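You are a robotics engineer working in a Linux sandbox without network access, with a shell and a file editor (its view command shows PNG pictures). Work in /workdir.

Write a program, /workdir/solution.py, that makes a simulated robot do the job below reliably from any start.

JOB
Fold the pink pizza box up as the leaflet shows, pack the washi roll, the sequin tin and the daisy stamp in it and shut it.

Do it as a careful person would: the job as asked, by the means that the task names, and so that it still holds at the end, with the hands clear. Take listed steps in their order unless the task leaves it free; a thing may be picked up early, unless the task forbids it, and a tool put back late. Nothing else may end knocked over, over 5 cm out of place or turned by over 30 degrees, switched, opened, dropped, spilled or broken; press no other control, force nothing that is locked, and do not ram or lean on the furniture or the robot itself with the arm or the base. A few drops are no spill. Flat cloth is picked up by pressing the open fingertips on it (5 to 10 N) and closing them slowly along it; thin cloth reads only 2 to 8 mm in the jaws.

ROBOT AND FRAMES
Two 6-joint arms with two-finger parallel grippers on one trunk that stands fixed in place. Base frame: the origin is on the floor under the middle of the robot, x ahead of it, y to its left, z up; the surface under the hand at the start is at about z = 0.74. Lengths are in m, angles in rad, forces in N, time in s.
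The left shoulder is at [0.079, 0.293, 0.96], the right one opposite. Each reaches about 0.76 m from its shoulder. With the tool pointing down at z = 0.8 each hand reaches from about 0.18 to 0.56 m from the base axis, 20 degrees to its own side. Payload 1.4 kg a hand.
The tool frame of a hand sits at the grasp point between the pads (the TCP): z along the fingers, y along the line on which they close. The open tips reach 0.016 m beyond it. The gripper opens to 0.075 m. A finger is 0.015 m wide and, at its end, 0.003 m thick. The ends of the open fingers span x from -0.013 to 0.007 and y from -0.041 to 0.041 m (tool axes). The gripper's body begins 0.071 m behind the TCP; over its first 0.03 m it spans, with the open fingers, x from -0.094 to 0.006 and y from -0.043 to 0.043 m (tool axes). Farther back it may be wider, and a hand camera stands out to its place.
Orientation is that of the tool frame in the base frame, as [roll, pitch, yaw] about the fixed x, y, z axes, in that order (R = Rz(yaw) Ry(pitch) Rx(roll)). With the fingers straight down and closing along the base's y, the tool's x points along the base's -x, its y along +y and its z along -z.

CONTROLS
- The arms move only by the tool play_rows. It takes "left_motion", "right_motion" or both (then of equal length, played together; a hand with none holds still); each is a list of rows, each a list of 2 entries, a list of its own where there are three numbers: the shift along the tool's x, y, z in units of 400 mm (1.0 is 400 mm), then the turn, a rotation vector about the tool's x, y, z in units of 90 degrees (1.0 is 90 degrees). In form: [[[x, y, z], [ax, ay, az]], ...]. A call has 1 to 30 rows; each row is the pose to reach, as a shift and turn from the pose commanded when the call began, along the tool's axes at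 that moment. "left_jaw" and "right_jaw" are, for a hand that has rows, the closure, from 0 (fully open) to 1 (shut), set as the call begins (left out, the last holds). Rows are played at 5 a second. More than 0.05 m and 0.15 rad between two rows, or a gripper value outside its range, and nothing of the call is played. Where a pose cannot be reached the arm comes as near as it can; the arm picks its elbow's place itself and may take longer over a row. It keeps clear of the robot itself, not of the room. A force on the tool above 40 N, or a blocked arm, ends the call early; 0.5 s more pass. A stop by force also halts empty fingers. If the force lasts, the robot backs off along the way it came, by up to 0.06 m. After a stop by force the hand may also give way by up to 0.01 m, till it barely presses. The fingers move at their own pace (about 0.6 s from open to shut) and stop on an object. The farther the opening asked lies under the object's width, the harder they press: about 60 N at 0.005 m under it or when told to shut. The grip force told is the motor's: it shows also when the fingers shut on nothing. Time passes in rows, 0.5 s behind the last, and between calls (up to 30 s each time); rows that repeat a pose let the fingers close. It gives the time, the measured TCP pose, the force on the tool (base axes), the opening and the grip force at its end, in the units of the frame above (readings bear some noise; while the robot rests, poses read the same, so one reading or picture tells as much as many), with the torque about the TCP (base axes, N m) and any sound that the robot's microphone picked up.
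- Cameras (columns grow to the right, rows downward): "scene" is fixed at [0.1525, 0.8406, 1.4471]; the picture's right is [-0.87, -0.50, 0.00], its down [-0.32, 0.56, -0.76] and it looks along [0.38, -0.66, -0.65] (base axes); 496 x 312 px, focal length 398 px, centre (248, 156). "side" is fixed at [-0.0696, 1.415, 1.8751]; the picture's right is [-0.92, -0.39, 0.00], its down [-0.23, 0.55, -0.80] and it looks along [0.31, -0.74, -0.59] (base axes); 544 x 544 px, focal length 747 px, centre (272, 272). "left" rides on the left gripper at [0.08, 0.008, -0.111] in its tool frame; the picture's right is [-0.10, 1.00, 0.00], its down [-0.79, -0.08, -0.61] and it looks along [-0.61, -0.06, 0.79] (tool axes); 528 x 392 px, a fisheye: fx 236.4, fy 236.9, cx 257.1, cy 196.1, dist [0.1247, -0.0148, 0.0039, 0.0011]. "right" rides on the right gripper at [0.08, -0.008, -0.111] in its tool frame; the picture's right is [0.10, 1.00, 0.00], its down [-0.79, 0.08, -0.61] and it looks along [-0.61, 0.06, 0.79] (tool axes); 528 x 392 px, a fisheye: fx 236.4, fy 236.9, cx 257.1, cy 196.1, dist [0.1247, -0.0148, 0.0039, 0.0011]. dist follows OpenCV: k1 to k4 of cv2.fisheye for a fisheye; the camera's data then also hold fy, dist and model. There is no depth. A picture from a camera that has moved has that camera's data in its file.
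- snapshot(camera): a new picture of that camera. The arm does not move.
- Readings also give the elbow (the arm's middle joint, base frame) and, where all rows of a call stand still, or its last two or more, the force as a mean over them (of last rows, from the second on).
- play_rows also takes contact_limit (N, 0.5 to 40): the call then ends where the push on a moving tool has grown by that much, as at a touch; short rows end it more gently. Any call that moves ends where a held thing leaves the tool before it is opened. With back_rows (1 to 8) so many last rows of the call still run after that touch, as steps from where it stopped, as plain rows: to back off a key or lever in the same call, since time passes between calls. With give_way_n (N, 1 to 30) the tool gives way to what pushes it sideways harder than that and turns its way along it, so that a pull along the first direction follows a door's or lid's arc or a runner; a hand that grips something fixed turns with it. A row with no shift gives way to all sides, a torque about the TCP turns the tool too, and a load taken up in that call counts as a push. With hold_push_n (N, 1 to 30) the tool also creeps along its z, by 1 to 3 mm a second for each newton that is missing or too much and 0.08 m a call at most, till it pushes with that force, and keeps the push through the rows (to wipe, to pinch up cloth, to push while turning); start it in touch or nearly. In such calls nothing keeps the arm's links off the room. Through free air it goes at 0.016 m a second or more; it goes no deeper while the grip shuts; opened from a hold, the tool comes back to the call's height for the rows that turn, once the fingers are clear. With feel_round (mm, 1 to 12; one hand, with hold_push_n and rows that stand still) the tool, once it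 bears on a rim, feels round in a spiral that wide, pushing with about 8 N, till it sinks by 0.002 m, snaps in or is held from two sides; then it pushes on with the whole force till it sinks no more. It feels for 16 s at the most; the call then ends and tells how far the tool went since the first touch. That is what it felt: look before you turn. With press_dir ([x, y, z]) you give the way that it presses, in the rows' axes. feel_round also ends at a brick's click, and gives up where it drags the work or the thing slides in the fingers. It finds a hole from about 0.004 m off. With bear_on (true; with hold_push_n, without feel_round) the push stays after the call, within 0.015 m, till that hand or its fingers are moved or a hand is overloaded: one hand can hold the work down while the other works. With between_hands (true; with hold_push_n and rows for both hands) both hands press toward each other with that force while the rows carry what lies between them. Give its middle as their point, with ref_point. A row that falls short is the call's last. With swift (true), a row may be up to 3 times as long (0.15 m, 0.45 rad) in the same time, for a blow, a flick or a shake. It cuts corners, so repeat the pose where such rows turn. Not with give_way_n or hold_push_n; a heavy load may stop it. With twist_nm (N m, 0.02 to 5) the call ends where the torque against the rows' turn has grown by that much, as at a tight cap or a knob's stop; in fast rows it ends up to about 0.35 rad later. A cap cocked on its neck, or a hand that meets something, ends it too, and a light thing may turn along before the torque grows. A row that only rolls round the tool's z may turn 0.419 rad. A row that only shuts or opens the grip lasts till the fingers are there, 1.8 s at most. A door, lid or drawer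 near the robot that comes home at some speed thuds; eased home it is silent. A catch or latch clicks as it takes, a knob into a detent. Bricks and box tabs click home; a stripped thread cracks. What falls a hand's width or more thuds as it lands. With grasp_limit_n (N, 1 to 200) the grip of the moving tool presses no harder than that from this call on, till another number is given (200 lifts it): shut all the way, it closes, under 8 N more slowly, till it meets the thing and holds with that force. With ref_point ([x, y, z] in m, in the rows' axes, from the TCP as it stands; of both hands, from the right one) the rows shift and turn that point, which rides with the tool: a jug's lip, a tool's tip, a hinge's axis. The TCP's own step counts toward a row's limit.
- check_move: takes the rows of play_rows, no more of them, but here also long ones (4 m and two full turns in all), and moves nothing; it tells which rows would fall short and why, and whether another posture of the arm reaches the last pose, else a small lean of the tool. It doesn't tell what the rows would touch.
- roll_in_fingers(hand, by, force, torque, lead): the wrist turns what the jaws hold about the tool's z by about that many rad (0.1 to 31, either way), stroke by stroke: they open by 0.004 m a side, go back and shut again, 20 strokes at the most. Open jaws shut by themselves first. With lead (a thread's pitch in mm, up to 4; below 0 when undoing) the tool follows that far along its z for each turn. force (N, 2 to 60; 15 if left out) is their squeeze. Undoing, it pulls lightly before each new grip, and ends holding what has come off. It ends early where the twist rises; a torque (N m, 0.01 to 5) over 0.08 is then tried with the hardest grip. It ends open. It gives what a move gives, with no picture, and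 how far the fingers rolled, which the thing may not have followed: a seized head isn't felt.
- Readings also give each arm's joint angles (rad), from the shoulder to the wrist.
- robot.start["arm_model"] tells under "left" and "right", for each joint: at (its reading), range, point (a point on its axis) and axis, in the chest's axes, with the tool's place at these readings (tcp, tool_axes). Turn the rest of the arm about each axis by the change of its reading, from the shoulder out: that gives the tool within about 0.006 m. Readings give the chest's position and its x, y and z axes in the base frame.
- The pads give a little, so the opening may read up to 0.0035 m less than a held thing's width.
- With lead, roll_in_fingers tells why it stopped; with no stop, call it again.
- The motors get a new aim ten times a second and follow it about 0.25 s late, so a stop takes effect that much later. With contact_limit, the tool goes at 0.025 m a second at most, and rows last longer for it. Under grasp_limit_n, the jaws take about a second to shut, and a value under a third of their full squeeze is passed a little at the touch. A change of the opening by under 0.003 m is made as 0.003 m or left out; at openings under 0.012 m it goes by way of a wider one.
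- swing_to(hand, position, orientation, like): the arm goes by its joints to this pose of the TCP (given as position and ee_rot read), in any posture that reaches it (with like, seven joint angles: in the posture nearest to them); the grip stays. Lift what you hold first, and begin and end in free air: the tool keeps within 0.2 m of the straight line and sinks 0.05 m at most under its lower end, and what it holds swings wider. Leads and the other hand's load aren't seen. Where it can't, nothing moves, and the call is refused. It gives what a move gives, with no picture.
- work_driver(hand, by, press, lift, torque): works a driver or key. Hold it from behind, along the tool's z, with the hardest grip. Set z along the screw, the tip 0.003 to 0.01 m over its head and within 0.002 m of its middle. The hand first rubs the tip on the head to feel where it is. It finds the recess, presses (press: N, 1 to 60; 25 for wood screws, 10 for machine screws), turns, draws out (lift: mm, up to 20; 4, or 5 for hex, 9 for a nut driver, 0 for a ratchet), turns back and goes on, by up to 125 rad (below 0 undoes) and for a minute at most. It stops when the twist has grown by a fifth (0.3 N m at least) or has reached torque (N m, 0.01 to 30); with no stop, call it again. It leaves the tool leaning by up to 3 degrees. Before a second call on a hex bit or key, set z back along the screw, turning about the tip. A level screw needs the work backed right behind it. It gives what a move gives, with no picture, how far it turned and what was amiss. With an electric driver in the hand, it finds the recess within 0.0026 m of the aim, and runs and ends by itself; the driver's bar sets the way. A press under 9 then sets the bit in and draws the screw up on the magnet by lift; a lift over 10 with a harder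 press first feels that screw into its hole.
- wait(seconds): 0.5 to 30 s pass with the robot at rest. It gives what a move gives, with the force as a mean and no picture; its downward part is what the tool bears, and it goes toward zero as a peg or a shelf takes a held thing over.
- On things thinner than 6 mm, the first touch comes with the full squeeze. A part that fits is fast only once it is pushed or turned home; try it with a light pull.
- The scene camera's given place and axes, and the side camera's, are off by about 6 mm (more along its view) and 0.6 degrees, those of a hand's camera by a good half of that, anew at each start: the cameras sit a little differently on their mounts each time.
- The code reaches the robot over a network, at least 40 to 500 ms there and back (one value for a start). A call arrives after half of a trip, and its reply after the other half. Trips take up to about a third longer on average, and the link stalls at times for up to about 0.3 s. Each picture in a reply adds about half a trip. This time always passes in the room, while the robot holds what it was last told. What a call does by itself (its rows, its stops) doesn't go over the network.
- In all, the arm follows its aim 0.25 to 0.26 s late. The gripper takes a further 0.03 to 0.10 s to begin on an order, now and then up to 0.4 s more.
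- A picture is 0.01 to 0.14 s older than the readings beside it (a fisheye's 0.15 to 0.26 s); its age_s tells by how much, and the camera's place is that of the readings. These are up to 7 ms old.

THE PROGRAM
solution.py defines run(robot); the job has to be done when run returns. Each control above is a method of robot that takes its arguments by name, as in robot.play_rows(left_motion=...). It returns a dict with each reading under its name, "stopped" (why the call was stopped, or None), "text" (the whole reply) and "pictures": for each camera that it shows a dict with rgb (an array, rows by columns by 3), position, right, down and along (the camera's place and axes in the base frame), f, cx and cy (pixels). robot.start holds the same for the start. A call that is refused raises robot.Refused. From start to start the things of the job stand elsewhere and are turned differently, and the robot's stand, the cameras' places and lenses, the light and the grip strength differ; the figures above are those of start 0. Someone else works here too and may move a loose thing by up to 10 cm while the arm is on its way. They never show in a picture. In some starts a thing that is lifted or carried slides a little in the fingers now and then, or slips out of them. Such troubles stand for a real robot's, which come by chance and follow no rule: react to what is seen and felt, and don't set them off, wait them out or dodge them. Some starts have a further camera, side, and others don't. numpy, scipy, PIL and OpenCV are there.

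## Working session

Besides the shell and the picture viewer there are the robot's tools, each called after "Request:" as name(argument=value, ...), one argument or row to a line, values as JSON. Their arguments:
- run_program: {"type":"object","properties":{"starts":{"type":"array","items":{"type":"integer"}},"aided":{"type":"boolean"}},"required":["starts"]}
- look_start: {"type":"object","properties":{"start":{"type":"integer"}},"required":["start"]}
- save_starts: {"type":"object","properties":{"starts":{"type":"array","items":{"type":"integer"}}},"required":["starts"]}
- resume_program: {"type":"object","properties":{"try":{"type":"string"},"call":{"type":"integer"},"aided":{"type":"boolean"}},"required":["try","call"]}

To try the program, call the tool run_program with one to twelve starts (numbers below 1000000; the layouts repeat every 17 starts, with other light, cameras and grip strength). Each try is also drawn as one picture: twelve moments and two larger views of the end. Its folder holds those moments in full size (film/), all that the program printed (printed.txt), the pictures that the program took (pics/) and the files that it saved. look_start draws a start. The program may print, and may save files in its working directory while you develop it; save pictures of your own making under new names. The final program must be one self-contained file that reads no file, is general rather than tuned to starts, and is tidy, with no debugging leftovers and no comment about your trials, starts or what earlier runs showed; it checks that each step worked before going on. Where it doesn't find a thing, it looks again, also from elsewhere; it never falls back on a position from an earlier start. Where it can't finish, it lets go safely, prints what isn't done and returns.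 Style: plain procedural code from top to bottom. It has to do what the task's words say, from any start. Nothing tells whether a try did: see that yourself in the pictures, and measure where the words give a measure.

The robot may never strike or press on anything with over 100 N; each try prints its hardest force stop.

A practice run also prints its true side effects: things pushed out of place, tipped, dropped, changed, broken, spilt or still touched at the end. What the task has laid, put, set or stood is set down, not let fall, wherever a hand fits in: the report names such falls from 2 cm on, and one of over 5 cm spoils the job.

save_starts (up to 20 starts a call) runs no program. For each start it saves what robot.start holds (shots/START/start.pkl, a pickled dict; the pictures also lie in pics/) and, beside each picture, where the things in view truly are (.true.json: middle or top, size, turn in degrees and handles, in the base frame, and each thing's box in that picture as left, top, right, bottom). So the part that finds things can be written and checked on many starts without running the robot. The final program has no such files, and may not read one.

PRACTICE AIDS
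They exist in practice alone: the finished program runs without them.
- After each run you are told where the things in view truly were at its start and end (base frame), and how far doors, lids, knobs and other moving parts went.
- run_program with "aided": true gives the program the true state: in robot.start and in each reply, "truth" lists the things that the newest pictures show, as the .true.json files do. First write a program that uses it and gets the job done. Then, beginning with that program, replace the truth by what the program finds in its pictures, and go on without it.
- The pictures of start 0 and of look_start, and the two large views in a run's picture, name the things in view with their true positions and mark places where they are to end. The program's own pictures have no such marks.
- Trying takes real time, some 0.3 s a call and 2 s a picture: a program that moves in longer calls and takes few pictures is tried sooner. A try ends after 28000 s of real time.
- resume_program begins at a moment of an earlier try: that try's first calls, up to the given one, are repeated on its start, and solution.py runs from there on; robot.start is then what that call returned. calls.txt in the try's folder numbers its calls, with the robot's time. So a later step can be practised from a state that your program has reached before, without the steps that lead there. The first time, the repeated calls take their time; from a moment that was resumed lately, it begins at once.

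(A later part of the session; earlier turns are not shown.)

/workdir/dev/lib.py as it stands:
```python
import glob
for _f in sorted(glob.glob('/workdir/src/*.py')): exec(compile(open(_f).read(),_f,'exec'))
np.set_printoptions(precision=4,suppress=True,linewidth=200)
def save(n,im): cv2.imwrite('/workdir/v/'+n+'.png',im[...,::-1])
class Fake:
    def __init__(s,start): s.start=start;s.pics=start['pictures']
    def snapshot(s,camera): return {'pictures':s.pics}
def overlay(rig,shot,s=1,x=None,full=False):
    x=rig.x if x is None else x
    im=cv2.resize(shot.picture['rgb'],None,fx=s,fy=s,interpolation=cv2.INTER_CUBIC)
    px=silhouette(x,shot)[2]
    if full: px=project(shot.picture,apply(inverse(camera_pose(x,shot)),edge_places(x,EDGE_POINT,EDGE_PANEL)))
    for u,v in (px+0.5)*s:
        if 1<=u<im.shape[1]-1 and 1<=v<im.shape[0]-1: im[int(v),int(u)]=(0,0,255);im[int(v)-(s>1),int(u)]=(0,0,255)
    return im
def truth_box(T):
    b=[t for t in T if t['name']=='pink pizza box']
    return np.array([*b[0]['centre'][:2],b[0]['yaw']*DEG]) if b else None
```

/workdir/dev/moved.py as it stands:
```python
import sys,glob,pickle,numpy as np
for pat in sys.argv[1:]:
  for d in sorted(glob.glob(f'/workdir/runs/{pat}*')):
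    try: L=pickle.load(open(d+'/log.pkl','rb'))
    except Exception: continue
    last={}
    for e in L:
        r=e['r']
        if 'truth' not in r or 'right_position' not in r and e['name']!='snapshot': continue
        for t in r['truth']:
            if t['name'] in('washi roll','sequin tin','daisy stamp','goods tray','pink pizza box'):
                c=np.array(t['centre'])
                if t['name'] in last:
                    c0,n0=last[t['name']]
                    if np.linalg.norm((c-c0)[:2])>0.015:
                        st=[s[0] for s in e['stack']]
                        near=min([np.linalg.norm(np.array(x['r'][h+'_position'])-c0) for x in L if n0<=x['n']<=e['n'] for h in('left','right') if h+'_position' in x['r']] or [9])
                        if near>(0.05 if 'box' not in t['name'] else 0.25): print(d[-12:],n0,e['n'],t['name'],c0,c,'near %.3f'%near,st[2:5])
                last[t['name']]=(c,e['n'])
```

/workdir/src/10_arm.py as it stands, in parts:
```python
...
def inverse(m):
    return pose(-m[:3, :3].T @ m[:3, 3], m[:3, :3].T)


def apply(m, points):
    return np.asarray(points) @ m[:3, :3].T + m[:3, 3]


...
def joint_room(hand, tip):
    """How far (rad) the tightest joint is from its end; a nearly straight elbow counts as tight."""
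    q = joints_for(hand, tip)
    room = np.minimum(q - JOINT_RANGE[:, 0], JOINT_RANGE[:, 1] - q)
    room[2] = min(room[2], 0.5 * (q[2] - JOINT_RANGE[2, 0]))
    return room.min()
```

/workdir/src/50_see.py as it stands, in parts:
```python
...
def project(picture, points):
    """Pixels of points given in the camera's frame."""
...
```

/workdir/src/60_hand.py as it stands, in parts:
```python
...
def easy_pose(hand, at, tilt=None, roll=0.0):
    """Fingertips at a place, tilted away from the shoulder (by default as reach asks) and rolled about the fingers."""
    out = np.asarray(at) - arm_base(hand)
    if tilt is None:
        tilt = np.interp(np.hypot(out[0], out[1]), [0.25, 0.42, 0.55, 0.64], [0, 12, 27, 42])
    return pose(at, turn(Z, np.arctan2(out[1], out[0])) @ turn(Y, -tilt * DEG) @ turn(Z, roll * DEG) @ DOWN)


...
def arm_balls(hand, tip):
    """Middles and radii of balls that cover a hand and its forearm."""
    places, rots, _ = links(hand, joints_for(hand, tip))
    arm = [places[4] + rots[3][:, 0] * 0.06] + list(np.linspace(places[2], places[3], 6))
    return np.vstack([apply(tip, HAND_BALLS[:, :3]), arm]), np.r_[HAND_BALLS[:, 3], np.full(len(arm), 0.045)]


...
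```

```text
truly, at the end (base frame, m): pink pizza box middle [0.346, 0.152, 0.741], turned 11.0 degrees; washi roll middle [0.24, -0.28, 0.752], turned -53.0 degrees; pink pizza box inside top [0.346, 0.154, 0.743], turned 11.0 degrees; sequin tin middle [0.312, -0.256, 0.752], turned -41.0 degrees; daisy stamp middle [0.358, -0.197, 0.753], turned -61.0 degrees; pink pizza box lid flap middle [0.306, 0.355, 0.866], turned to 64.2 degrees (shut 90.0, open 0.0); pink pizza box lid middle [0.315, 0.308, 0.808], turned to 0.4 degrees (shut 90.0, open 0.0); pink pizza box right lid wing middle [0.388, 0.314, 0.824], turned to 89.8 degrees (shut 90.0, open 0.0); goods tray middle [0.305, -0.247, 0.746], turned -53.0 degrees; pink pizza box left lid wing middle [0.246, 0.286, 0.824], turned to 88.5 degrees (shut 90.0, open 0.0); pink pizza box back wall middle [0.329, 0.239, 0.756], turned to 36.3 degrees (shut 90.0, open 0.0); pink pizza box right back ear middle [0.382, 0.229, 0.766], turned to 85.8 degrees (shut 90.0, open 0.0); pink pizza box left back ear middle [0.284, 0.208, 0.766], turned to 87.5 degrees (shut 90.0, open 0.0); pink pizza box right side middle [0.422, 0.167, 0.766], turned to 89.2 degrees (shut 90.0, open 0.0); pink pizza box left side middle [0.271, 0.137, 0.766], turned to 89.2 degrees (shut 90.0, open 0.0); pink pizza box wall top middle [0.359, 0.088, 0.79], turned to 87.9 degrees (shut 90.0, open 0.0)
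truly, parts that move: pink pizza box right front ear turns from 90 (shut) to 0 (open) degrees: -0 at the start, -14.4 to 148.2 on the way, 89.6 at the end; pink pizza box right side turns from 90 (shut) to 0 (open) degrees: -0 at the start, -0 to 143.2 on the way, 89.2 at the end; pink pizza box front wall turns from 90 (shut) to 0 (open) degrees: -0 at the start, -0.3 to 90.9 on the way, 89.4 at the end; pink pizza box wall top turns from 90 (shut) to 0 (open) degrees: -0 at the start, -0.3 to 98 on the way, 87.9 at the end; pink pizza box inner wall turns from 90 (shut) to 0 (open) degrees: 0 at the start, 0 to 106.6 on the way, 91.3 at the end; pink pizza box right back ear turns from 90 (shut) to 0 (open) degrees: 0 at the start, -14.6 to 144.5 on the way, 85.8 at the end; pink pizza box right lid wing turns from 90 (shut) to 0 (open) degrees: 0 at the start, -0.1 to 152.4 on the way, 89.8 at the end; pink pizza box back wall turns from 90 (shut) to 0 (open) degrees: -0 at the start, -0.9 to 85.1 on the way, 36.3 at the end
FAILED pack the washi roll | retries: 3

start 27: the program ran to its end; ended at 1254 s after 494 calls; force stops 0; side effects: none; picture: runs/092_start27/film.png
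truly, at the start (base frame, m): pink pizza box middle [0.416, 0.132, 0.741], turned -28.0 degrees; washi roll middle [0.412, -0.125, 0.752], turned -61.0 degrees; pink pizza box inside top [0.416, 0.134, 0.743], turned -28.0 degrees; sequin tin middle [0.487, -0.111, 0.752], turned -49.0 degrees; daisy stamp middle [0.54, -0.058, 0.753], turned -69.0 degrees; pink pizza box inner wall middle [0.347, 0.001, 0.741], turned to 0.0 degrees (shut 90.0, open 0.0); pink pizza box wall top middle [0.36, 0.025, 0.741], turned to -0.0 degrees (shut 90.0, open 0.0); pink pizza box left side middle [0.326, 0.179, 0.741], turned to -0.0 degrees (shut 90.0, open 0.0); pink pizza box left front ear middle [0.282, 0.095, 0.741], turned to -0.0 degrees (shut 90.0, open 0.0); goods tray middle [0.481, -0.1, 0.746], turned -61.0 degrees; pink pizza box front wall middle [0.372, 0.05, 0.741], turned to -0.0 degrees (shut 90.0, open 0.0); pink pizza box right front ear middle [0.461, 0.002, 0.741], turned to -0.0 degrees (shut 90.0, open 0.0); pink pizza box left back ear middle [0.369, 0.261, 0.741], turned to 0.0 degrees (shut 90.0, open 0.0); pink pizza box back wall middle [0.459, 0.215, 0.741], turned to -0.0 degrees (shut 90.0, open 0.0); pink pizza box left lid wing middle [0.421, 0.337, 0.741], turned to 0.0 degrees (shut 90.0, open 0.0); pink pizza box right side middle [0.505, 0.086, 0.741], turned to -0.0 degrees (shut 90.0, open 0.0)
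truly, at the end (base frame, m): pink pizza box middle [0.417, 0.171, 0.741], turned 8.0 degrees; pink pizza box inside top [0.417, 0.173, 0.743], turned 8.0 degrees; sequin tin middle [0.393, 0.16, 0.751], turned 40.0 degrees; daisy stamp middle [0.446, 0.169, 0.752], turned -97.0 degrees; pink pizza box left back ear middle [0.358, 0.229, 0.766], turned to 89.4 degrees (shut 90.0, open 0.0); pink pizza box left front ear middle [0.38, 0.099, 0.766], turned to 89.6 degrees (shut 90.0, open 0.0); pink pizza box back wall middle [0.407, 0.241, 0.766], turned to 87.3 degrees (shut 90.0, open 0.0); pink pizza box wall top middle [0.427, 0.106, 0.79], turned to 86.9 degrees (shut 90.0, open 0.0); pink pizza box front wall middle [0.427, 0.103, 0.766], turned to 89.4 degrees (shut 90.0, open 0.0); pink pizza box lid flap middle [0.426, 0.114, 0.772], turned to 87.8 degrees (shut 90.0, open 0.0); pink pizza box inner wall middle [0.426, 0.11, 0.766], turned to 92.2 degrees (shut 90.0, open 0.0); goods tray middle [0.482, -0.096, 0.746], turned -62.0 degrees; pink pizza box left side middle [0.341, 0.16, 0.766], turned to 89.2 degrees (shut 90.0, open 0.0); pink pizza box left lid wing middle [0.345, 0.165, 0.773], turned to 89.0 degrees (shut 90.0, open 0.0); pink pizza box lid middle [0.416, 0.178, 0.791], turned to 91.7 degrees (shut 90.0, open 0.0); pink pizza box right front ear middle [0.474, 0.113, 0.766], turned to 89.6 degrees (shut 90.0, open 0.0)
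truly, parts that move: pink pizza box inner wall turns from 90 (shut) to 0 (open) degrees: 0 at the start, 0 to 110.1 on the way, 92.2 at the end; pink pizza box wall top turns from 90 (shut) to 0 (open) degrees: -0 at the start, -0.3 to 97.1 on the way, 86.9 at the end; pink pizza box left side turns from 90 (shut) to 0 (open) degrees: -0 at the start, -0 to 142 on the way, 89.2 at the end; pink pizza box left front ear turns from 90 (shut) to 0 (open) degrees: -0 at the start, -11.9 to 147.8 on the way, 89.6 at the end; pink pizza box front wall turns from 90 (shut) to 0 (open) degrees: -0 at the start, -0.5 to 91.2 on the way, 89.4 at the end; pink pizza box right front ear turns from 90 (shut) to 0 (open) degrees: -0 at the start, -12.6 to 148 on the way, 89.6 at the end; pink pizza box left back ear turns from 90 (shut) to 0 (open) degrees: 0 at the start, -12.2 to 147.9 on the way, 89.4 at the end; pink pizza box back wall turns from 90 (shut) to 0 (open) degrees: -0 at the start, -0.8 to 90.5 on the way, 87.3 at the end
all steps done | retries: 0

start 29: the program ran to its end; ended at 1424 s after 483 calls; force stops 0; side effects: none; picture: runs/092_start29/film.png
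truly, at the start (base frame, m): pink pizza box middle [0.477, 0.243, 0.741], turned 16.0 degrees; washi roll middle [0.566, -0.067, 0.752], turned 75.0 degrees; pink pizza box inside top [0.476, 0.244, 0.743], turned 16.0 degrees; sequin tin middle [0.503, -0.025, 0.752], turned 87.0 degrees; daisy stamp middle [0.428, -0.026, 0.753], turned 67.0 degrees; pink pizza box left side middle [0.38, 0.215, 0.741], turned to -0.0 degrees (shut 90.0, open 0.0); pink pizza box left front ear middle [0.407, 0.124, 0.741], turned to -0.0 degrees (shut 90.0, open 0.0); pink pizza box left back ear middle [0.355, 0.304, 0.741], turned to 0.0 degrees (shut 90.0, open 0.0); pink pizza box front wall middle [0.503, 0.153, 0.741], turned to -0.0 degrees (shut 90.0, open 0.0); pink pizza box wall top middle [0.51, 0.127, 0.741], turned to -0.0 degrees (shut 90.0, open 0.0); pink pizza box back wall middle [0.451, 0.332, 0.741], turned to -0.0 degrees (shut 90.0, open 0.0); pink pizza box inner wall middle [0.518, 0.101, 0.741], turned to 0.0 degrees (shut 90.0, open 0.0); pink pizza box left lid wing middle [0.339, 0.395, 0.741], turned to 0.0 degrees (shut 90.0, open 0.0); goods tray middle [0.5, -0.037, 0.746], turned 75.0 degrees; pink pizza box lid middle [0.427, 0.417, 0.741], turned to 0.0 degrees (shut 90.0, open 0.0); pink pizza box right side middle [0.574, 0.271, 0.741], turned to -0.0 degrees (shut 90.0, open 0.0)
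truly, at the end (base frame, m): pink pizza box middle [0.419, 0.169, 0.741], turned 9.0 degrees; sequin tin middle [0.393, 0.155, 0.751], turned 171.0 degrees; daisy stamp middle [0.447, 0.161, 0.752], turned -6.0 degrees; pink pizza box left back ear middle [0.359, 0.226, 0.766], turned to 89.6 degrees (shut 90.0, open 0.0); pink pizza box left front ear middle [0.382, 0.097, 0.766], turned to 89.6 degrees (shut 90.0, open 0.0); pink pizza box back wall middle [0.408, 0.238, 0.766], turned to 89.6 degrees (shut 90.0, open 0.0); pink pizza box wall top middle [0.429, 0.104, 0.79], turned to 87.4 degrees (shut 90.0, open 0.0); pink pizza box front wall middle [0.43, 0.101, 0.766], turned to 89.4 degrees (shut 90.0, open 0.0); pink pizza box inner wall middle [0.429, 0.108, 0.766], turned to 91.7 degrees (shut 90.0, open 0.0); pink pizza box lid flap middle [0.428, 0.111, 0.769], turned to 89.1 degrees (shut 90.0, open 0.0); pink pizza box right back ear middle [0.457, 0.242, 0.766], turned to 89.6 degrees (shut 90.0, open 0.0); goods tray middle [0.497, -0.031, 0.746], turned 76.0 degrees; pink pizza box left side middle [0.343, 0.157, 0.766], turned to 89.2 degrees (shut 90.0, open 0.0); pink pizza box left lid wing middle [0.347, 0.16, 0.771], turned to 88.7 degrees (shut 90.0, open 0.0); pink pizza box lid middle [0.418, 0.174, 0.789], turned to 90.9 degrees (shut 90.0, open 0.0); pink pizza box right front ear middle [0.476, 0.112, 0.766], turned to 89.6 degrees (shut 90.0, open 0.0)
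truly, parts that move: pink pizza box left side turns from 90 (shut) to 0 (open) degrees: -0 at the start, -0 to 141.8 on the way, 89.2 at the end; pink pizza box left front ear turns from 90 (shut) to 0 (open) degrees: -0 at the start, -11.3 to 146.2 on the way, 89.6 at the end; pink pizza box left back ear turns from 90 (shut) to 0 (open) degrees: 0 at the start, -11.6 to 147.9 on the way, 89.6 at the end; pink pizza box front wall turns from 90 (shut) to 0 (open) degrees: -0 at the start, -1.1 to 91 on the way, 89.4 at the end; pink pizza box wall top turns from 90 (shut) to 0 (open) degrees: -0 at the start, -0.3 to 97.5 on the way, 87.4 at the end; pink pizza box back wall turns from 90 (shut) to 0 (open) degrees: -0 at the start, -0.8 to 90.5 on the way, 89.6 at the end; pink pizza box inner wall turns from 90 (shut) to 0 (open) degrees: 0 at the start, 0 to 107.5 on the way, 91.7 at the end; pink pizza box left lid wing turns from 90 (shut) to 0 (open) degrees: 0 at the start, -1.6 to 151.1 on the way, 88.7 at the end
all steps done | retries: 0

start 31: the program ran to its end; ended at 1243 s after 461 calls; force stops 0; side effects: none; picture: runs/092_start31/film.png
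truly, at the start (base frame, m): pink pizza box middle [0.46, 0.278, 0.741], turned -160.0 degrees; washi roll middle [0.593, -0.082, 0.752], turned 99.0 degrees; pink pizza box inside top [0.461, 0.277, 0.743], turned -160.0 degrees; sequin tin middle [0.518, -0.07, 0.752], turned 111.0 degrees; daisy stamp middle [0.45, -0.101, 0.753], turned 91.0 degrees; pink pizza box right side middle [0.366, 0.244, 0.741], turned to -0.0 degrees (shut 90.0, open 0.0); pink pizza box right back ear middle [0.398, 0.157, 0.741], turned to 0.0 degrees (shut 90.0, open 0.0); pink pizza box right front ear middle [0.334, 0.333, 0.741], turned to -0.0 degrees (shut 90.0, open 0.0); pink pizza box right lid wing middle [0.439, 0.075, 0.741], turned to 0.0 degrees (shut 90.0, open 0.0); pink pizza box back wall middle [0.492, 0.191, 0.741], turned to -0.0 degrees (shut 90.0, open 0.0); pink pizza box front wall middle [0.429, 0.366, 0.741], turned to -0.0 degrees (shut 90.0, open 0.0); pink pizza box lid middle [0.522, 0.108, 0.741], turned to 0.0 degrees (shut 90.0, open 0.0); goods tray middle [0.52, -0.082, 0.746], turned 99.0 degrees; pink pizza box wall top middle [0.419, 0.392, 0.741], turned to -0.0 degrees (shut 90.0, open 0.0); pink pizza box inner wall middle [0.41, 0.417, 0.741], turned to 0.0 degrees (shut 90.0, open 0.0); pink pizza box lid flap middle [0.551, 0.03, 0.741], turned to 0.0 degrees (shut 90.0, open 0.0)
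truly, at the end (base frame, m): pink pizza box middle [0.42, 0.17, 0.741], turned 8.0 degrees; washi roll middle [0.41, 0.204, 0.751], turned 174.0 degrees; pink pizza box inside top [0.419, 0.171, 0.743], turned 8.0 degrees; sequin tin middle [0.394, 0.153, 0.751], turned -162.0 degrees; daisy stamp middle [0.446, 0.163, 0.752], turned -6.0 degrees; pink pizza box left back ear middle [0.361, 0.228, 0.766], turned to 89.6 degrees (shut 90.0, open 0.0); pink pizza box left front ear middle [0.382, 0.098, 0.766], turned to 89.6 degrees (shut 90.0, open 0.0); pink pizza box back wall middle [0.41, 0.238, 0.766], turned to 89.7 degrees (shut 90.0, open 0.0); pink pizza box wall top middle [0.429, 0.104, 0.79], turned to 87.6 degrees (shut 90.0, open 0.0); pink pizza box front wall middle [0.429, 0.101, 0.766], turned to 89.4 degrees (shut 90.0, open 0.0); pink pizza box inner wall middle [0.428, 0.108, 0.766], turned to 91.5 degrees (shut 90.0, open 0.0); pink pizza box lid flap middle [0.428, 0.111, 0.768], turned to 89.2 degrees (shut 90.0, open 0.0); pink pizza box right back ear middle [0.46, 0.242, 0.766], turned to 89.6 degrees (shut 90.0, open 0.0); pink pizza box left side middle [0.343, 0.159, 0.766], turned to 89.2 degrees (shut 90.0, open 0.0); pink pizza box left lid wing middle [0.348, 0.162, 0.771], turned to 88.7 degrees (shut 90.0, open 0.0); pink pizza box lid middle [0.419, 0.175, 0.789], turned to 91.0 degrees (shut 90.0, open 0.0)
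truly, parts that move: pink pizza box right side turns from 90 (shut) to 0 (open) degrees: -0 at the start, -0.1 to 141.9 on the way, 89.2 at the end; pink pizza box right back ear turns from 90 (shut) to 0 (open) degrees: 0 at the start, -12 to 147.5 on the way, 89.6 at the end; pink pizza box right front ear turns from 90 (shut) to 0 (open) degrees: -0 at the start, -11.7 to 148.6 on the way, 89.6 at the end; pink pizza box right lid wing turns from 90 (shut) to 0 (open) degrees: 0 at the start, -0.4 to 152.4 on the way, 89.5 at the end; pink pizza box back wall turns from 90 (shut) to 0 (open) degrees: -0 at the start, -1.6 to 90.5 on the way, 89.7 at the end; pink pizza box front wall turns from 90 (shut) to 0 (open) degrees: -0 at the start, -0.6 to 91 on the way, 89.4 at the end; pink pizza box lid turns from 90 (shut) to 0 (open) degrees: 0 at the start, -1.2 to 91 on the way, 91 at the end; pink pizza box wall top turns from 90 (shut) to 0 (open) degrees: -0 at the start, -0.3 to 97.7 on the way, 87.6 at the end
all steps done | retries: 0

start 32: the program ran to its end; ended at 1405 s after 483 calls; force stops 0; side effects: none; picture: runs/092_start32/film.png
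truly, at the start (base frame, m): pink pizza box middle [0.452, 0.18, 0.741], turned -19.0 degrees; washi roll middle [0.454, -0.085, 0.752], turned -117.0 degrees; pink pizza box inside top [0.453, 0.181, 0.743], turned -19.0 degrees; sequin tin middle [0.507, -0.139, 0.752], turned -105.0 degrees; daisy stamp middle [0.58, -0.154, 0.753], turned -125.0 degrees; pink pizza box left front ear middle [0.326, 0.123, 0.741], turned to -0.0 degrees (shut 90.0, open 0.0); pink pizza box left side middle [0.357, 0.213, 0.741], turned to -0.0 degrees (shut 90.0, open 0.0); pink pizza box inner wall middle [0.404, 0.04, 0.741], turned to 0.0 degrees (shut 90.0, open 0.0); pink pizza box front wall middle [0.422, 0.092, 0.741], turned to -0.0 degrees (shut 90.0, open 0.0); goods tray middle [0.512, -0.129, 0.746], turned -117.0 degrees; pink pizza box wall top middle [0.412, 0.066, 0.741], turned to -0.0 degrees (shut 90.0, open 0.0); pink pizza box left back ear middle [0.388, 0.3, 0.741], turned to 0.0 degrees (shut 90.0, open 0.0); pink pizza box back wall middle [0.483, 0.268, 0.741], turned to -0.0 degrees (shut 90.0, open 0.0); pink pizza box right front ear middle [0.516, 0.057, 0.741], turned to -0.0 degrees (shut 90.0, open 0.0); pink pizza box right side middle [0.547, 0.147, 0.741], turned to -0.0 degrees (shut 90.0, open 0.0); pink pizza box left lid wing middle [0.428, 0.383, 0.741], turned to 0.0 degrees (shut 90.0, open 0.0)
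truly, at the end (base frame, m): pink pizza box middle [0.409, 0.169, 0.741], turned 8.0 degrees; washi roll middle [0.399, 0.207, 0.751], turned -48.0 degrees; pink pizza box inside top [0.409, 0.171, 0.743], turned 8.0 degrees; sequin tin middle [0.389, 0.155, 0.751], turned -11.0 degrees; daisy stamp middle [0.44, 0.168, 0.752], turned -172.0 degrees; pink pizza box left back ear middle [0.35, 0.227, 0.766], turned to 89.4 degrees (shut 90.0, open 0.0); pink pizza box back wall middle [0.399, 0.239, 0.766], turned to 87.3 degrees (shut 90.0, open 0.0); pink pizza box wall top middle [0.419, 0.104, 0.79], turned to 87.4 degrees (shut 90.0, open 0.0); pink pizza box front wall middle [0.419, 0.101, 0.766], turned to 89.4 degrees (shut 90.0, open 0.0); pink pizza box inner wall middle [0.418, 0.108, 0.766], turned to 91.8 degrees (shut 90.0, open 0.0); pink pizza box lid flap middle [0.418, 0.112, 0.77], turned to 86.9 degrees (shut 90.0, open 0.0); pink pizza box right back ear middle [0.449, 0.242, 0.766], turned to 89.4 degrees (shut 90.0, open 0.0); pink pizza box left side middle [0.333, 0.158, 0.766], turned to 89.3 degrees (shut 90.0, open 0.0); pink pizza box left lid wing middle [0.337, 0.163, 0.771], turned to 89.0 degrees (shut 90.0, open 0.0); pink pizza box lid middle [0.408, 0.176, 0.789], turned to 92.7 degrees (shut 90.0, open 0.0); pink pizza box right front ear middle [0.466, 0.111, 0.766], turned to 89.6 degrees (shut 90.0, open 0.0)
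truly, parts that move: pink pizza box left front ear turns from 90 (shut) to 0 (open) degrees: -0 at the start, -12.3 to 143.1 on the way, 89.6 at the end; pink pizza box left side turns from 90 (shut) to 0 (open) degrees: -0 at the start, -0 to 142.2 on the way, 89.3 at the end; pink pizza box inner wall turns from 90 (shut) to 0 (open) degrees: 0 at the start, 0 to 107.3 on the way, 91.8 at the end; pink pizza box front wall turns from 90 (shut) to 0 (open) degrees: -0 at the start, -0.8 to 91.3 on the way, 89.4 at the end; pink pizza box wall top turns from 90 (shut) to 0 (open) degrees: -0 at the start, -0.3 to 97.6 on the way, 87.4 at the end; pink pizza box left back ear turns from 90 (shut) to 0 (open) degrees: 0 at the start, -12.6 to 147.7 on the way, 89.4 at the end; pink pizza box back wall turns from 90 (shut) to 0 (open) degrees: -0 at the start, -2.1 to 90.6 on the way, 87.3 at the end; pink pizza box right front ear turns from 90 (shut) to 0 (open) degrees: -0 at the start, -11 to 147.5 on the way, 89.6 at the end
all steps done | retries: 0

start 33: the program ran to its end; ended at 1152 s after 440 calls; force stops 0; side effects: none; picture: runs/092_start33/film.png
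truly, at the start (base frame, m): pink pizza box middle [0.401, 0.193, 0.741], turned -96.0 degrees; washi roll middle [0.477, -0.075, 0.752], turned -171.0 degrees; pink pizza box inside top [0.403, 0.193, 0.743], turned -96.0 degrees; sequin tin middle [0.465, -0.15, 0.752], turned -159.0 degrees; daisy stamp middle [0.497, -0.217, 0.753], turned -179.0 degrees; pink pizza box front wall middle [0.308, 0.203, 0.741], turned to -0.0 degrees (shut 90.0, open 0.0); pink pizza box wall top middle [0.281, 0.205, 0.741], turned to -0.0 degrees (shut 90.0, open 0.0); pink pizza box right front ear middle [0.296, 0.103, 0.741], turned to -0.0 degrees (shut 90.0, open 0.0); pink pizza box inner wall middle [0.254, 0.208, 0.741], turned to 0.0 degrees (shut 90.0, open 0.0); goods tray middle [0.477, -0.148, 0.746], turned -171.0 degrees; pink pizza box right side middle [0.391, 0.093, 0.741], turned to -0.0 degrees (shut 90.0, open 0.0); pink pizza box left front ear middle [0.317, 0.303, 0.741], turned to -0.0 degrees (shut 90.0, open 0.0); pink pizza box left side middle [0.411, 0.293, 0.741], turned to -0.0 degrees (shut 90.0, open 0.0); pink pizza box right back ear middle [0.483, 0.084, 0.741], turned to 0.0 degrees (shut 90.0, open 0.0); pink pizza box back wall middle [0.494, 0.184, 0.741], turned to -0.0 degrees (shut 90.0, open 0.0); pink pizza box left back ear middle [0.504, 0.284, 0.741], turned to 0.0 degrees (shut 90.0, open 0.0)
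truly, at the end (base frame, m): pink pizza box middle [0.417, 0.175, 0.741], turned 9.0 degrees; sequin tin middle [0.388, 0.165, 0.751], turned -61.0 degrees; pink pizza box left back ear middle [0.358, 0.233, 0.766], turned to 89.6 degrees (shut 90.0, open 0.0); pink pizza box left front ear middle [0.38, 0.103, 0.766], turned to 89.6 degrees (shut 90.0, open 0.0); pink pizza box back wall middle [0.406, 0.243, 0.766], turned to 89.8 degrees (shut 90.0, open 0.0); pink pizza box wall top middle [0.427, 0.11, 0.79], turned to 86.2 degrees (shut 90.0, open 0.0); pink pizza box front wall middle [0.428, 0.107, 0.766], turned to 89.4 degrees (shut 90.0, open 0.0); pink pizza box inner wall middle [0.427, 0.114, 0.766], turned to 92.9 degrees (shut 90.0, open 0.0); pink pizza box lid flap middle [0.426, 0.117, 0.768], turned to 89.1 degrees (shut 90.0, open 0.0); pink pizza box left side middle [0.341, 0.163, 0.766], turned to 89.2 degrees (shut 90.0, open 0.0); pink pizza box left lid wing middle [0.345, 0.166, 0.771], turned to 88.2 degrees (shut 90.0, open 0.0); pink pizza box lid middle [0.416, 0.18, 0.789], turned to 91.0 degrees (shut 90.0, open 0.0); pink pizza box right front ear middle [0.474, 0.117, 0.766], turned to 89.6 degrees (shut 90.0, open 0.0); goods tray middle [0.479, -0.15, 0.746], turned -171.0 degrees; pink pizza box right lid wing middle [0.488, 0.189, 0.771], turned to 89.9 degrees (shut 90.0, open 0.0); pink pizza box right side middle [0.493, 0.187, 0.766], turned to 89.2 degrees (shut 90.0, open 0.0)
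truly, parts that move: pink pizza box front wall turns from 90 (shut) to 0 (open) degrees: -0 at the start, -0.3 to 91.5 on the way, 89.4 at the end; pink pizza box wall top turns from 90 (shut) to 0 (open) degrees: -0 at the start, -0.3 to 97.1 on the way, 86.2 at the end; pink pizza box right front ear turns from 90 (shut) to 0 (open) degrees: -0 at the start, -13.4 to 150.8 on the way, 89.6 at the end; pink pizza box inner wall turns from 90 (shut) to 0 (open) degrees: 0 at the start, 0 to 107.5 on the way, 92.9 at the end; pink pizza box right side turns from 90 (shut) to 0 (open) degrees: -0 at the start, -0 to 142.7 on the way, 89.2 at the end; pink pizza box left front ear turns from 90 (shut) to 0 (open) degrees: -0 at the start, -11.8 to 147.8 on the way, 89.6 at the end; pink pizza box left side turns from 90 (shut) to 0 (open) degrees: -0 at the start, -0.1 to 142 on the way, 89.2 at the end; pink pizza box right back ear turns from 90 (shut) to 0 (open) degrees: 0 at the start, -13.6 to 147.6 on the way, 89.6 at the end
all steps done | retries: 0
```

```bash
cd /workdir; grep -H "^Tried" runs/092*/trace.txt | cut -c1-220; grep -v "stops so far" runs/092_start24/trace.txt | tail -9 | cut -c1-260; grep -v "stops so far" runs/092_start26/trace.txt | tail -8| cut -c1-260;  python3 dev/moved.py 092 | grep -v "set_box_down\|'bend'"
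```

```text
runs/092_start21/trace.txt:Tried to fold the left wing in, but the box wasn't where it was looked for.
runs/092_start24/trace.txt:Tried to pack the daisy stamp, but the daisy stamp is nowhere to be seen.
runs/092_start24/trace.txt:Tried to pack the daisy stamp, but the daisy stamp is nowhere to be seen.
runs/092_start24/trace.txt:Tried to pack the daisy stamp, but the daisy stamp is nowhere to be seen.
runs/092_start26/trace.txt:Tried to pack the washi roll, but the washi roll is nowhere to be seen.
runs/092_start26/trace.txt:Tried to pack the washi roll, but the washi roll is nowhere to be seen.
runs/092_start26/trace.txt:Tried to pack the washi roll, but the washi roll is nowhere to be seen.
[363 989s] #14 pack the washi roll: Lfe=90 Lbe=87 Rbe=88 fw=89 top=87 bw=33 Lw=89 Rw=90 flap=65 box 346,147,11 est+2+1+0 wa(-3,39,11 e+3+1) se(-59,-241,12 e+3-0)
      fits l90r83 l89r63
[383 1030s] #15 pack the sequin tin: Lfe=90 Lbe=87 Rbe=88 fw=89 top=87 bw=33 Lw=89 Rw=90 flap=65 box 345,147,11 est+1+2+1 wa(-2,39,11 e+2+2) se(-25,-6,11 e+2+2)
      fits l89r77
Tried to pack the daisy stamp, but the daisy stamp is nowhere to be seen.
Tried to pack the daisy stamp, but the daisy stamp is nowhere to be seen.
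Tried to pack the daisy stamp, but the daisy stamp is nowhere to be seen.
[468 1179s] #16 pack the daisy stamp: Ls=89 Rs=89 Lfe=90 Lbe=87 Rbe=88 bw=33 Lw=89 Rw=90 flap=65 box 345,147,11 est+3+3+1 wa(-2,39,11 e+2+2) se(-25,-6,11 e+2+2)
      fits s69s77l71r57 s72s76l75r90
      fits l84r62 l88r68
[357 1059s] #13 fold the flap in: Ls=89 Rs=89 Lfe=90 Rfe=90 Lbe=88 Rbe=86 fw=90 top=89 in=91 bw=37 flap=64 box 429,183,9 est+4-2-0
      fits l76r43 l75r59
Tried to pack the washi roll, but the washi roll is nowhere to be seen.
Tried to pack the washi roll, but the washi roll is nowhere to be seen.
Tried to pack the washi roll, but the washi roll is nowhere to be seen.
[449 1264s] #14 pack the washi roll: Ls=89 Rs=89 Lbe=88 Rbe=86 top=88 bw=36 Lw=88 Rw=90 flap=64 box 346,152,11 est+5+0+1 se(-111,-394,12 e+3-4) da(-55,-345,13)
      fits l87r76 s86s55l70r53 s82s63l67r49
```

```bash
cd /workdir && cat dev/goodsdata.py dev/goodseval.py; python3 - <<'E'
import pickle,numpy as np
from PIL import Image
W=Image.new('RGB',(528*3,392*4))
for k,(run,n0) in enumerate((('092_start24',384),('092_start26',362))):
    L=pickle.load(open(f'/workdir/runs/{run}/log.pkl','rb'))
    S=[e for e in L if e['name']=='snapshot' and e['n']>=n0 and e['kw']['camera']=='right' and any(s[0]=='look_for' for s in e['stack'])][:5]
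    print([e['n'] for e in S])
    for i,e in enumerate(S): W.paste(Image.fromarray(e['r']['pictures']['right']['rgb']),(i%3*528,(2*k+i//3)*392))
W.save('/workdir/v/a.png')
E
```

```text
import sys,glob,pickle; sys.path.insert(0,'/workdir/dev')
from harness import *
out=[]
for f in sorted(glob.glob('/workdir/runs/*/log.pkl')):
    if int(f.split('/')[-2][:3])<76: continue
    known={};last=None
    for e in pickle.load(open(f,'rb')):
        r=e['r'];now={t['name']:t for t in r.get('truth',[]) if t['name'] in GOODS};known.update(now)
        if 'left_position' in r: last=r
        if e['name']=='snapshot' and e.get('stack') and any(s[0]=='see_things' for s in e['stack']):
            out.append(dict(run=f.split('/')[-2],n=e['n'],rig=e['rig'],cam=e['kw']['camera'],pic=r['pictures'],known=dict(known),now=set(now),hover=e['stack'][-3][0]=='pick_up'))
pickle.dump(out,open('/workdir/dev/goods.pkl','wb'));print(len(out))
import sys,glob,pickle; sys.path.insert(0,'/workdir/dev')
from harness import *
D=pickle.load(open('/workdir/dev/goods.pkl','rb'));names=[n for n in GOODS if n[:2] in sys.argv[1]]
seen={};rng=np.random.default_rng(0)
for d in D:
    key=(d['run'],d['cam'],d['hover'],tuple(np.round(d['rig']['aim'][d['cam']][:3,3],2)),tuple(tuple(np.round(t['centre'],2)) for t in d['known'].values()))
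    seen.setdefault(key,d)
for name in names:
    good=[];bad=[];true=[];rand=[]
    for d in seen.values():
        rig=SimpleNamespace(**d['rig']);rig.things={};rig.robot=Fake({'pictures':d['pic']});shot=take(rig,d['cam'])
        s,near=spot_thing(rig,shot,name);t=d['known'].get(name)
        if t is None or t['centre'][2]>0.77: continue
        p,f=fit_thing(rig,shot,GOODS[name],near)
        e=np.linalg.norm(p[:2]-t['centre'][:2]);tag=f"{d['run'][1:3]}.{d['run'][9:]}:{d['n']}{d['cam'][0]}{'H' if d['hover'] else ''}"
        (good if e<0.013 else bad).append((round(float(s),2),round(float(f),2),round(e*1e3),tag))
        p,f=fit_thing(rig,shot,GOODS[name],np.array(t['centre'][:2]));true.append((round(float(f),2),round(np.linalg.norm(p[:2]-t['centre'][:2])*1e3),tag))
        a=rng.uniform(0,7);p,f=fit_thing(rig,shot,GOODS[name],np.array(t['centre'][:2])+rng.uniform(.05,.1)*np.array([np.cos(a),np.sin(a)]));rand.append((round(float(f),2),tag))
    pr=lambda L:' '.join('/'.join(map(str,x)) for x in L)
    print(name,len(good),'weak hits',pr(sorted(good)[:8]),'\n weak fits',pr(sorted(good,key=lambda x:x[1])[:10]),'\n medians',np.median([g[:3] for g in good],0));print(' false',pr(sorted(bad)[::-1][:8]),'\n false by fit',pr(sorted(bad,key=lambda x:-x[1])[:5]),'\n random',pr(sorted(rand)[::-1][:6]),'\n at truth',pr([x for x in true if '14:41' in x[2]]))
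[386, 389, 392, 395, 398]
[367, 370, 373, 376, 379]
```

View /workdir/v/a.png

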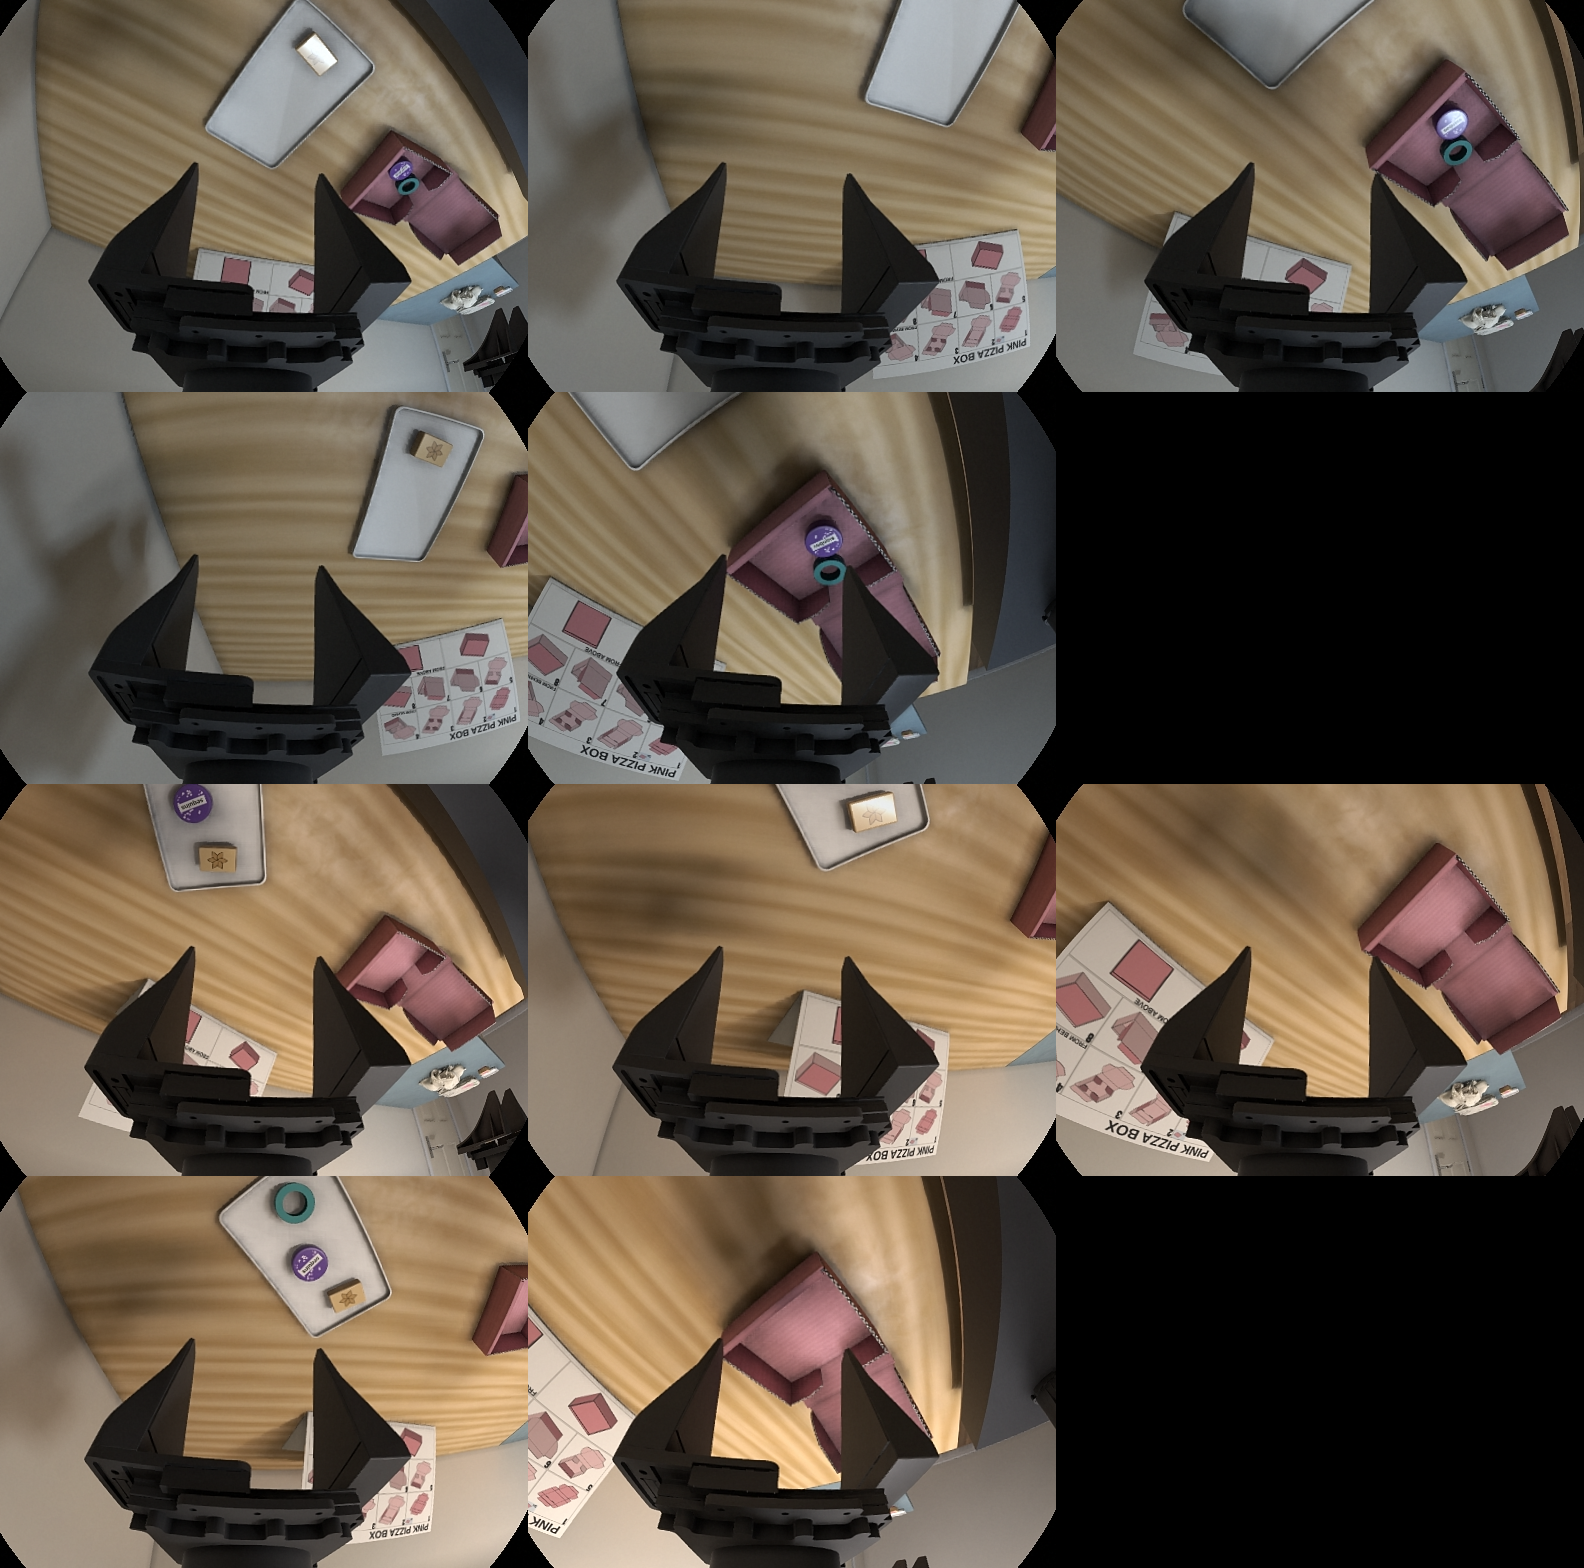

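```bash
cd /workdir && cat > dev/cover.py <<'E'
import sys,glob,pickle; sys.path.insert(0,'/workdir/dev')
from harness import *
from PIL import Image
L=pickle.load(open('/workdir/runs/092_start26/log.pkl','rb'));e=[e for e in L if e['n']==379][0]
pic=e['r']['pictures']['right'];rig=SimpleNamespace(**e['rig'])
free=(pic['rgb'].astype(float).mean(-1)>-1).astype(np.uint8)
cv2.fillPoly(free,[np.array([(193,160),(85,285),(130,350),(130,392),(400,392),(412,285),(320,170),(315,300),(190,290)])],0)
yy,xx=np.mgrid[:392,:528];free[np.hypot(xx-257,yy-196)>285]=0
G=np.mgrid[0.16:0.71:0.02,-0.44:0.13:0.02,:1].transpose(1,2,3,0)[:,:,0]+Z*0.755
def cover(tip):
    cam=tip@rig.mount['right'];ok=np.ones(G.shape[:2],bool)
    for d in COMPASS[::4]*0.036:
        s=apply(inverse(cam),G+d);px=project(pic,s)
        ok&=np.nan_to_num(map_coordinates(free.astype(float),[px[...,1],px[...,0]],order=0,cval=0))>0.5
    v=G-cam[:3,3];return ok&(np.hypot(v[...,0],v[...,1])<0.75*-v[...,2])
views=eval(sys.argv[1])
tot=0
for at,tilt in views:
    tip=easy_pose('right',at,tilt);c=cover(tip);tot=tot+c
    b=arm_balls('right',tip)
    print(at,tilt,'room %.2f'%joint_room('right',tip),c.sum(),'minx %.3f'%(b[0][:11,0]-b[1][:11]).min(),'miny %.3f'%(b[0][:,1]-b[1]).min())
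print('      y from .12 to -.44')
for i in range(len(G))[::-1]: print('%.2f'%G[i,0,0],' '.join(str(v) if v else '.' for v in tot[i][::-1]))
E
python3 dev/cover.py "[((0.33, -0.16, 0.96),8), ((0.44, -0.28, 0.92),8), ((0.42, -0.02, 0.92),8), ((0.3, -0.33, 0.94),8), ((0.33, 0.06, 0.89),8)]"; python3 - <<'E'
import glob,json,numpy as np
P=[]
for f in glob.glob('/workdir/shots/*/pics/*scene.true.json')+glob.glob('/workdir/shots/*/*scene.true.json'):
    j=json.load(open(f));j=j if isinstance(j,list) else j.get('things',j)
    for t in j:
        if t['name'] in('washi roll','sequin tin','daisy stamp'): P.append((t.get('centre') or t.get('middle'))[:2])
P=np.array(P);print(len(P),P.min(0),P.max(0))
E
```

```text
(0.33, -0.16, 0.96) 8 room 0.34 186 minx 0.215 miny -0.317
(0.44, -0.28, 0.92) 8 room 0.41 135 minx 0.314 miny -0.339
(0.42, -0.02, 0.92) 8 room 0.17 137 minx 0.316 miny -0.213
(0.3, -0.33, 0.94) 8 room 0.43 132 minx 0.174 miny -0.395
(0.33, 0.06, 0.89) 8 room 0.33 92 minx 0.245 miny -0.180
      y from .12 to -.44
0.70 . . . . . . . . . . . . . . . . . . . . . . . . . . . . .
0.68 . . . . . . . . . . . . . . . . . . . . . . . . . . . . .
0.66 . . . . . . . . . . . . . . . . . . . . . . . . . . . . .
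0.64 . . . . . . . . . . . . . . . . . . . . . . . . . . . . .
0.62 . . . . . . . . . . . . . . . . . . . . . . . . . . . . .
0.60 . . . . . . . . . . . . . . . . . . . . . . . . . . . . .
0.58 . . . . . . . . . . . . . . . . . . . . . . . . . . . . .
0.56 . . . . . . . . . . . . . . . . . . . . . . . . . . . . .
0.54 . . . . . . . 1 1 1 1 1 1 1 1 . . 1 1 1 1 1 1 1 1 . . . .
0.52 . . . . . 1 1 1 1 1 1 1 1 1 1 2 2 1 1 1 1 1 1 1 1 1 1 . .
0.50 . . . . 1 1 1 1 1 1 1 1 1 1 2 2 2 2 1 1 1 1 1 1 1 1 1 1 .
0.48 . . . 1 1 1 1 1 1 1 1 1 1 2 3 3 2 2 2 2 1 1 1 1 1 1 1 1 1
0.46 . . 1 1 1 1 2 2 2 2 1 1 3 3 2 2 2 2 2 2 2 2 2 1 1 1 1 1 1
0.44 . 1 1 2 2 2 2 2 2 2 3 2 3 2 2 2 2 2 2 2 2 2 2 2 1 1 1 1 1
0.42 . 1 2 2 2 2 2 2 2 3 2 3 2 2 2 2 2 2 2 2 3 3 3 3 3 2 1 1 1
0.40 . 2 2 2 2 2 2 2 3 2 1 2 2 2 2 2 2 3 3 3 3 3 3 3 3 3 2 2 1
0.38 2 2 2 2 2 2 2 3 3 1 1 2 2 2 2 2 3 3 3 2 2 2 2 2 2 2 1 1 1
0.36 2 2 2 2 2 2 3 3 1 1 1 2 2 2 2 3 2 2 2 2 2 2 2 1 1 1 1 1 1
0.34 2 2 2 2 2 2 3 1 1 1 1 2 2 1 2 2 2 2 2 2 2 1 1 1 1 1 1 1 1
0.32 2 2 2 2 2 2 3 1 1 1 1 1 1 2 2 2 2 2 2 1 1 1 1 1 1 1 1 1 1
0.30 1 2 2 2 2 3 1 1 1 1 1 1 1 2 2 2 2 1 1 1 1 1 1 1 1 1 1 1 1
0.28 1 2 2 2 2 1 1 1 1 1 1 1 2 2 2 2 1 1 1 1 1 1 1 1 1 1 1 1 1
0.26 1 2 2 2 1 1 1 1 1 1 1 1 2 2 1 1 1 1 1 1 1 1 1 1 1 1 1 1 1
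0.24 1 1 2 2 . 1 1 1 1 1 1 1 2 1 1 1 1 . . . . . . . . . . 1 1
0.22 1 1 2 1 . 1 1 1 1 1 1 1 . . . . . . . . . . . . . . . . .
0.20 1 1 1 . . 1 1 1 1 1 . . . . . . . . . . . . . . . . . . .
0.18 1 1 1 . . . 1 1 1 . . . . . . . . . . . . . . . . . . . .
0.16 1 1 1 . . . 1 1 . . . . . . . . . . . . . . . . . . . . .
51 [ 0.24  -0.307] [ 0.629 -0.025]
```

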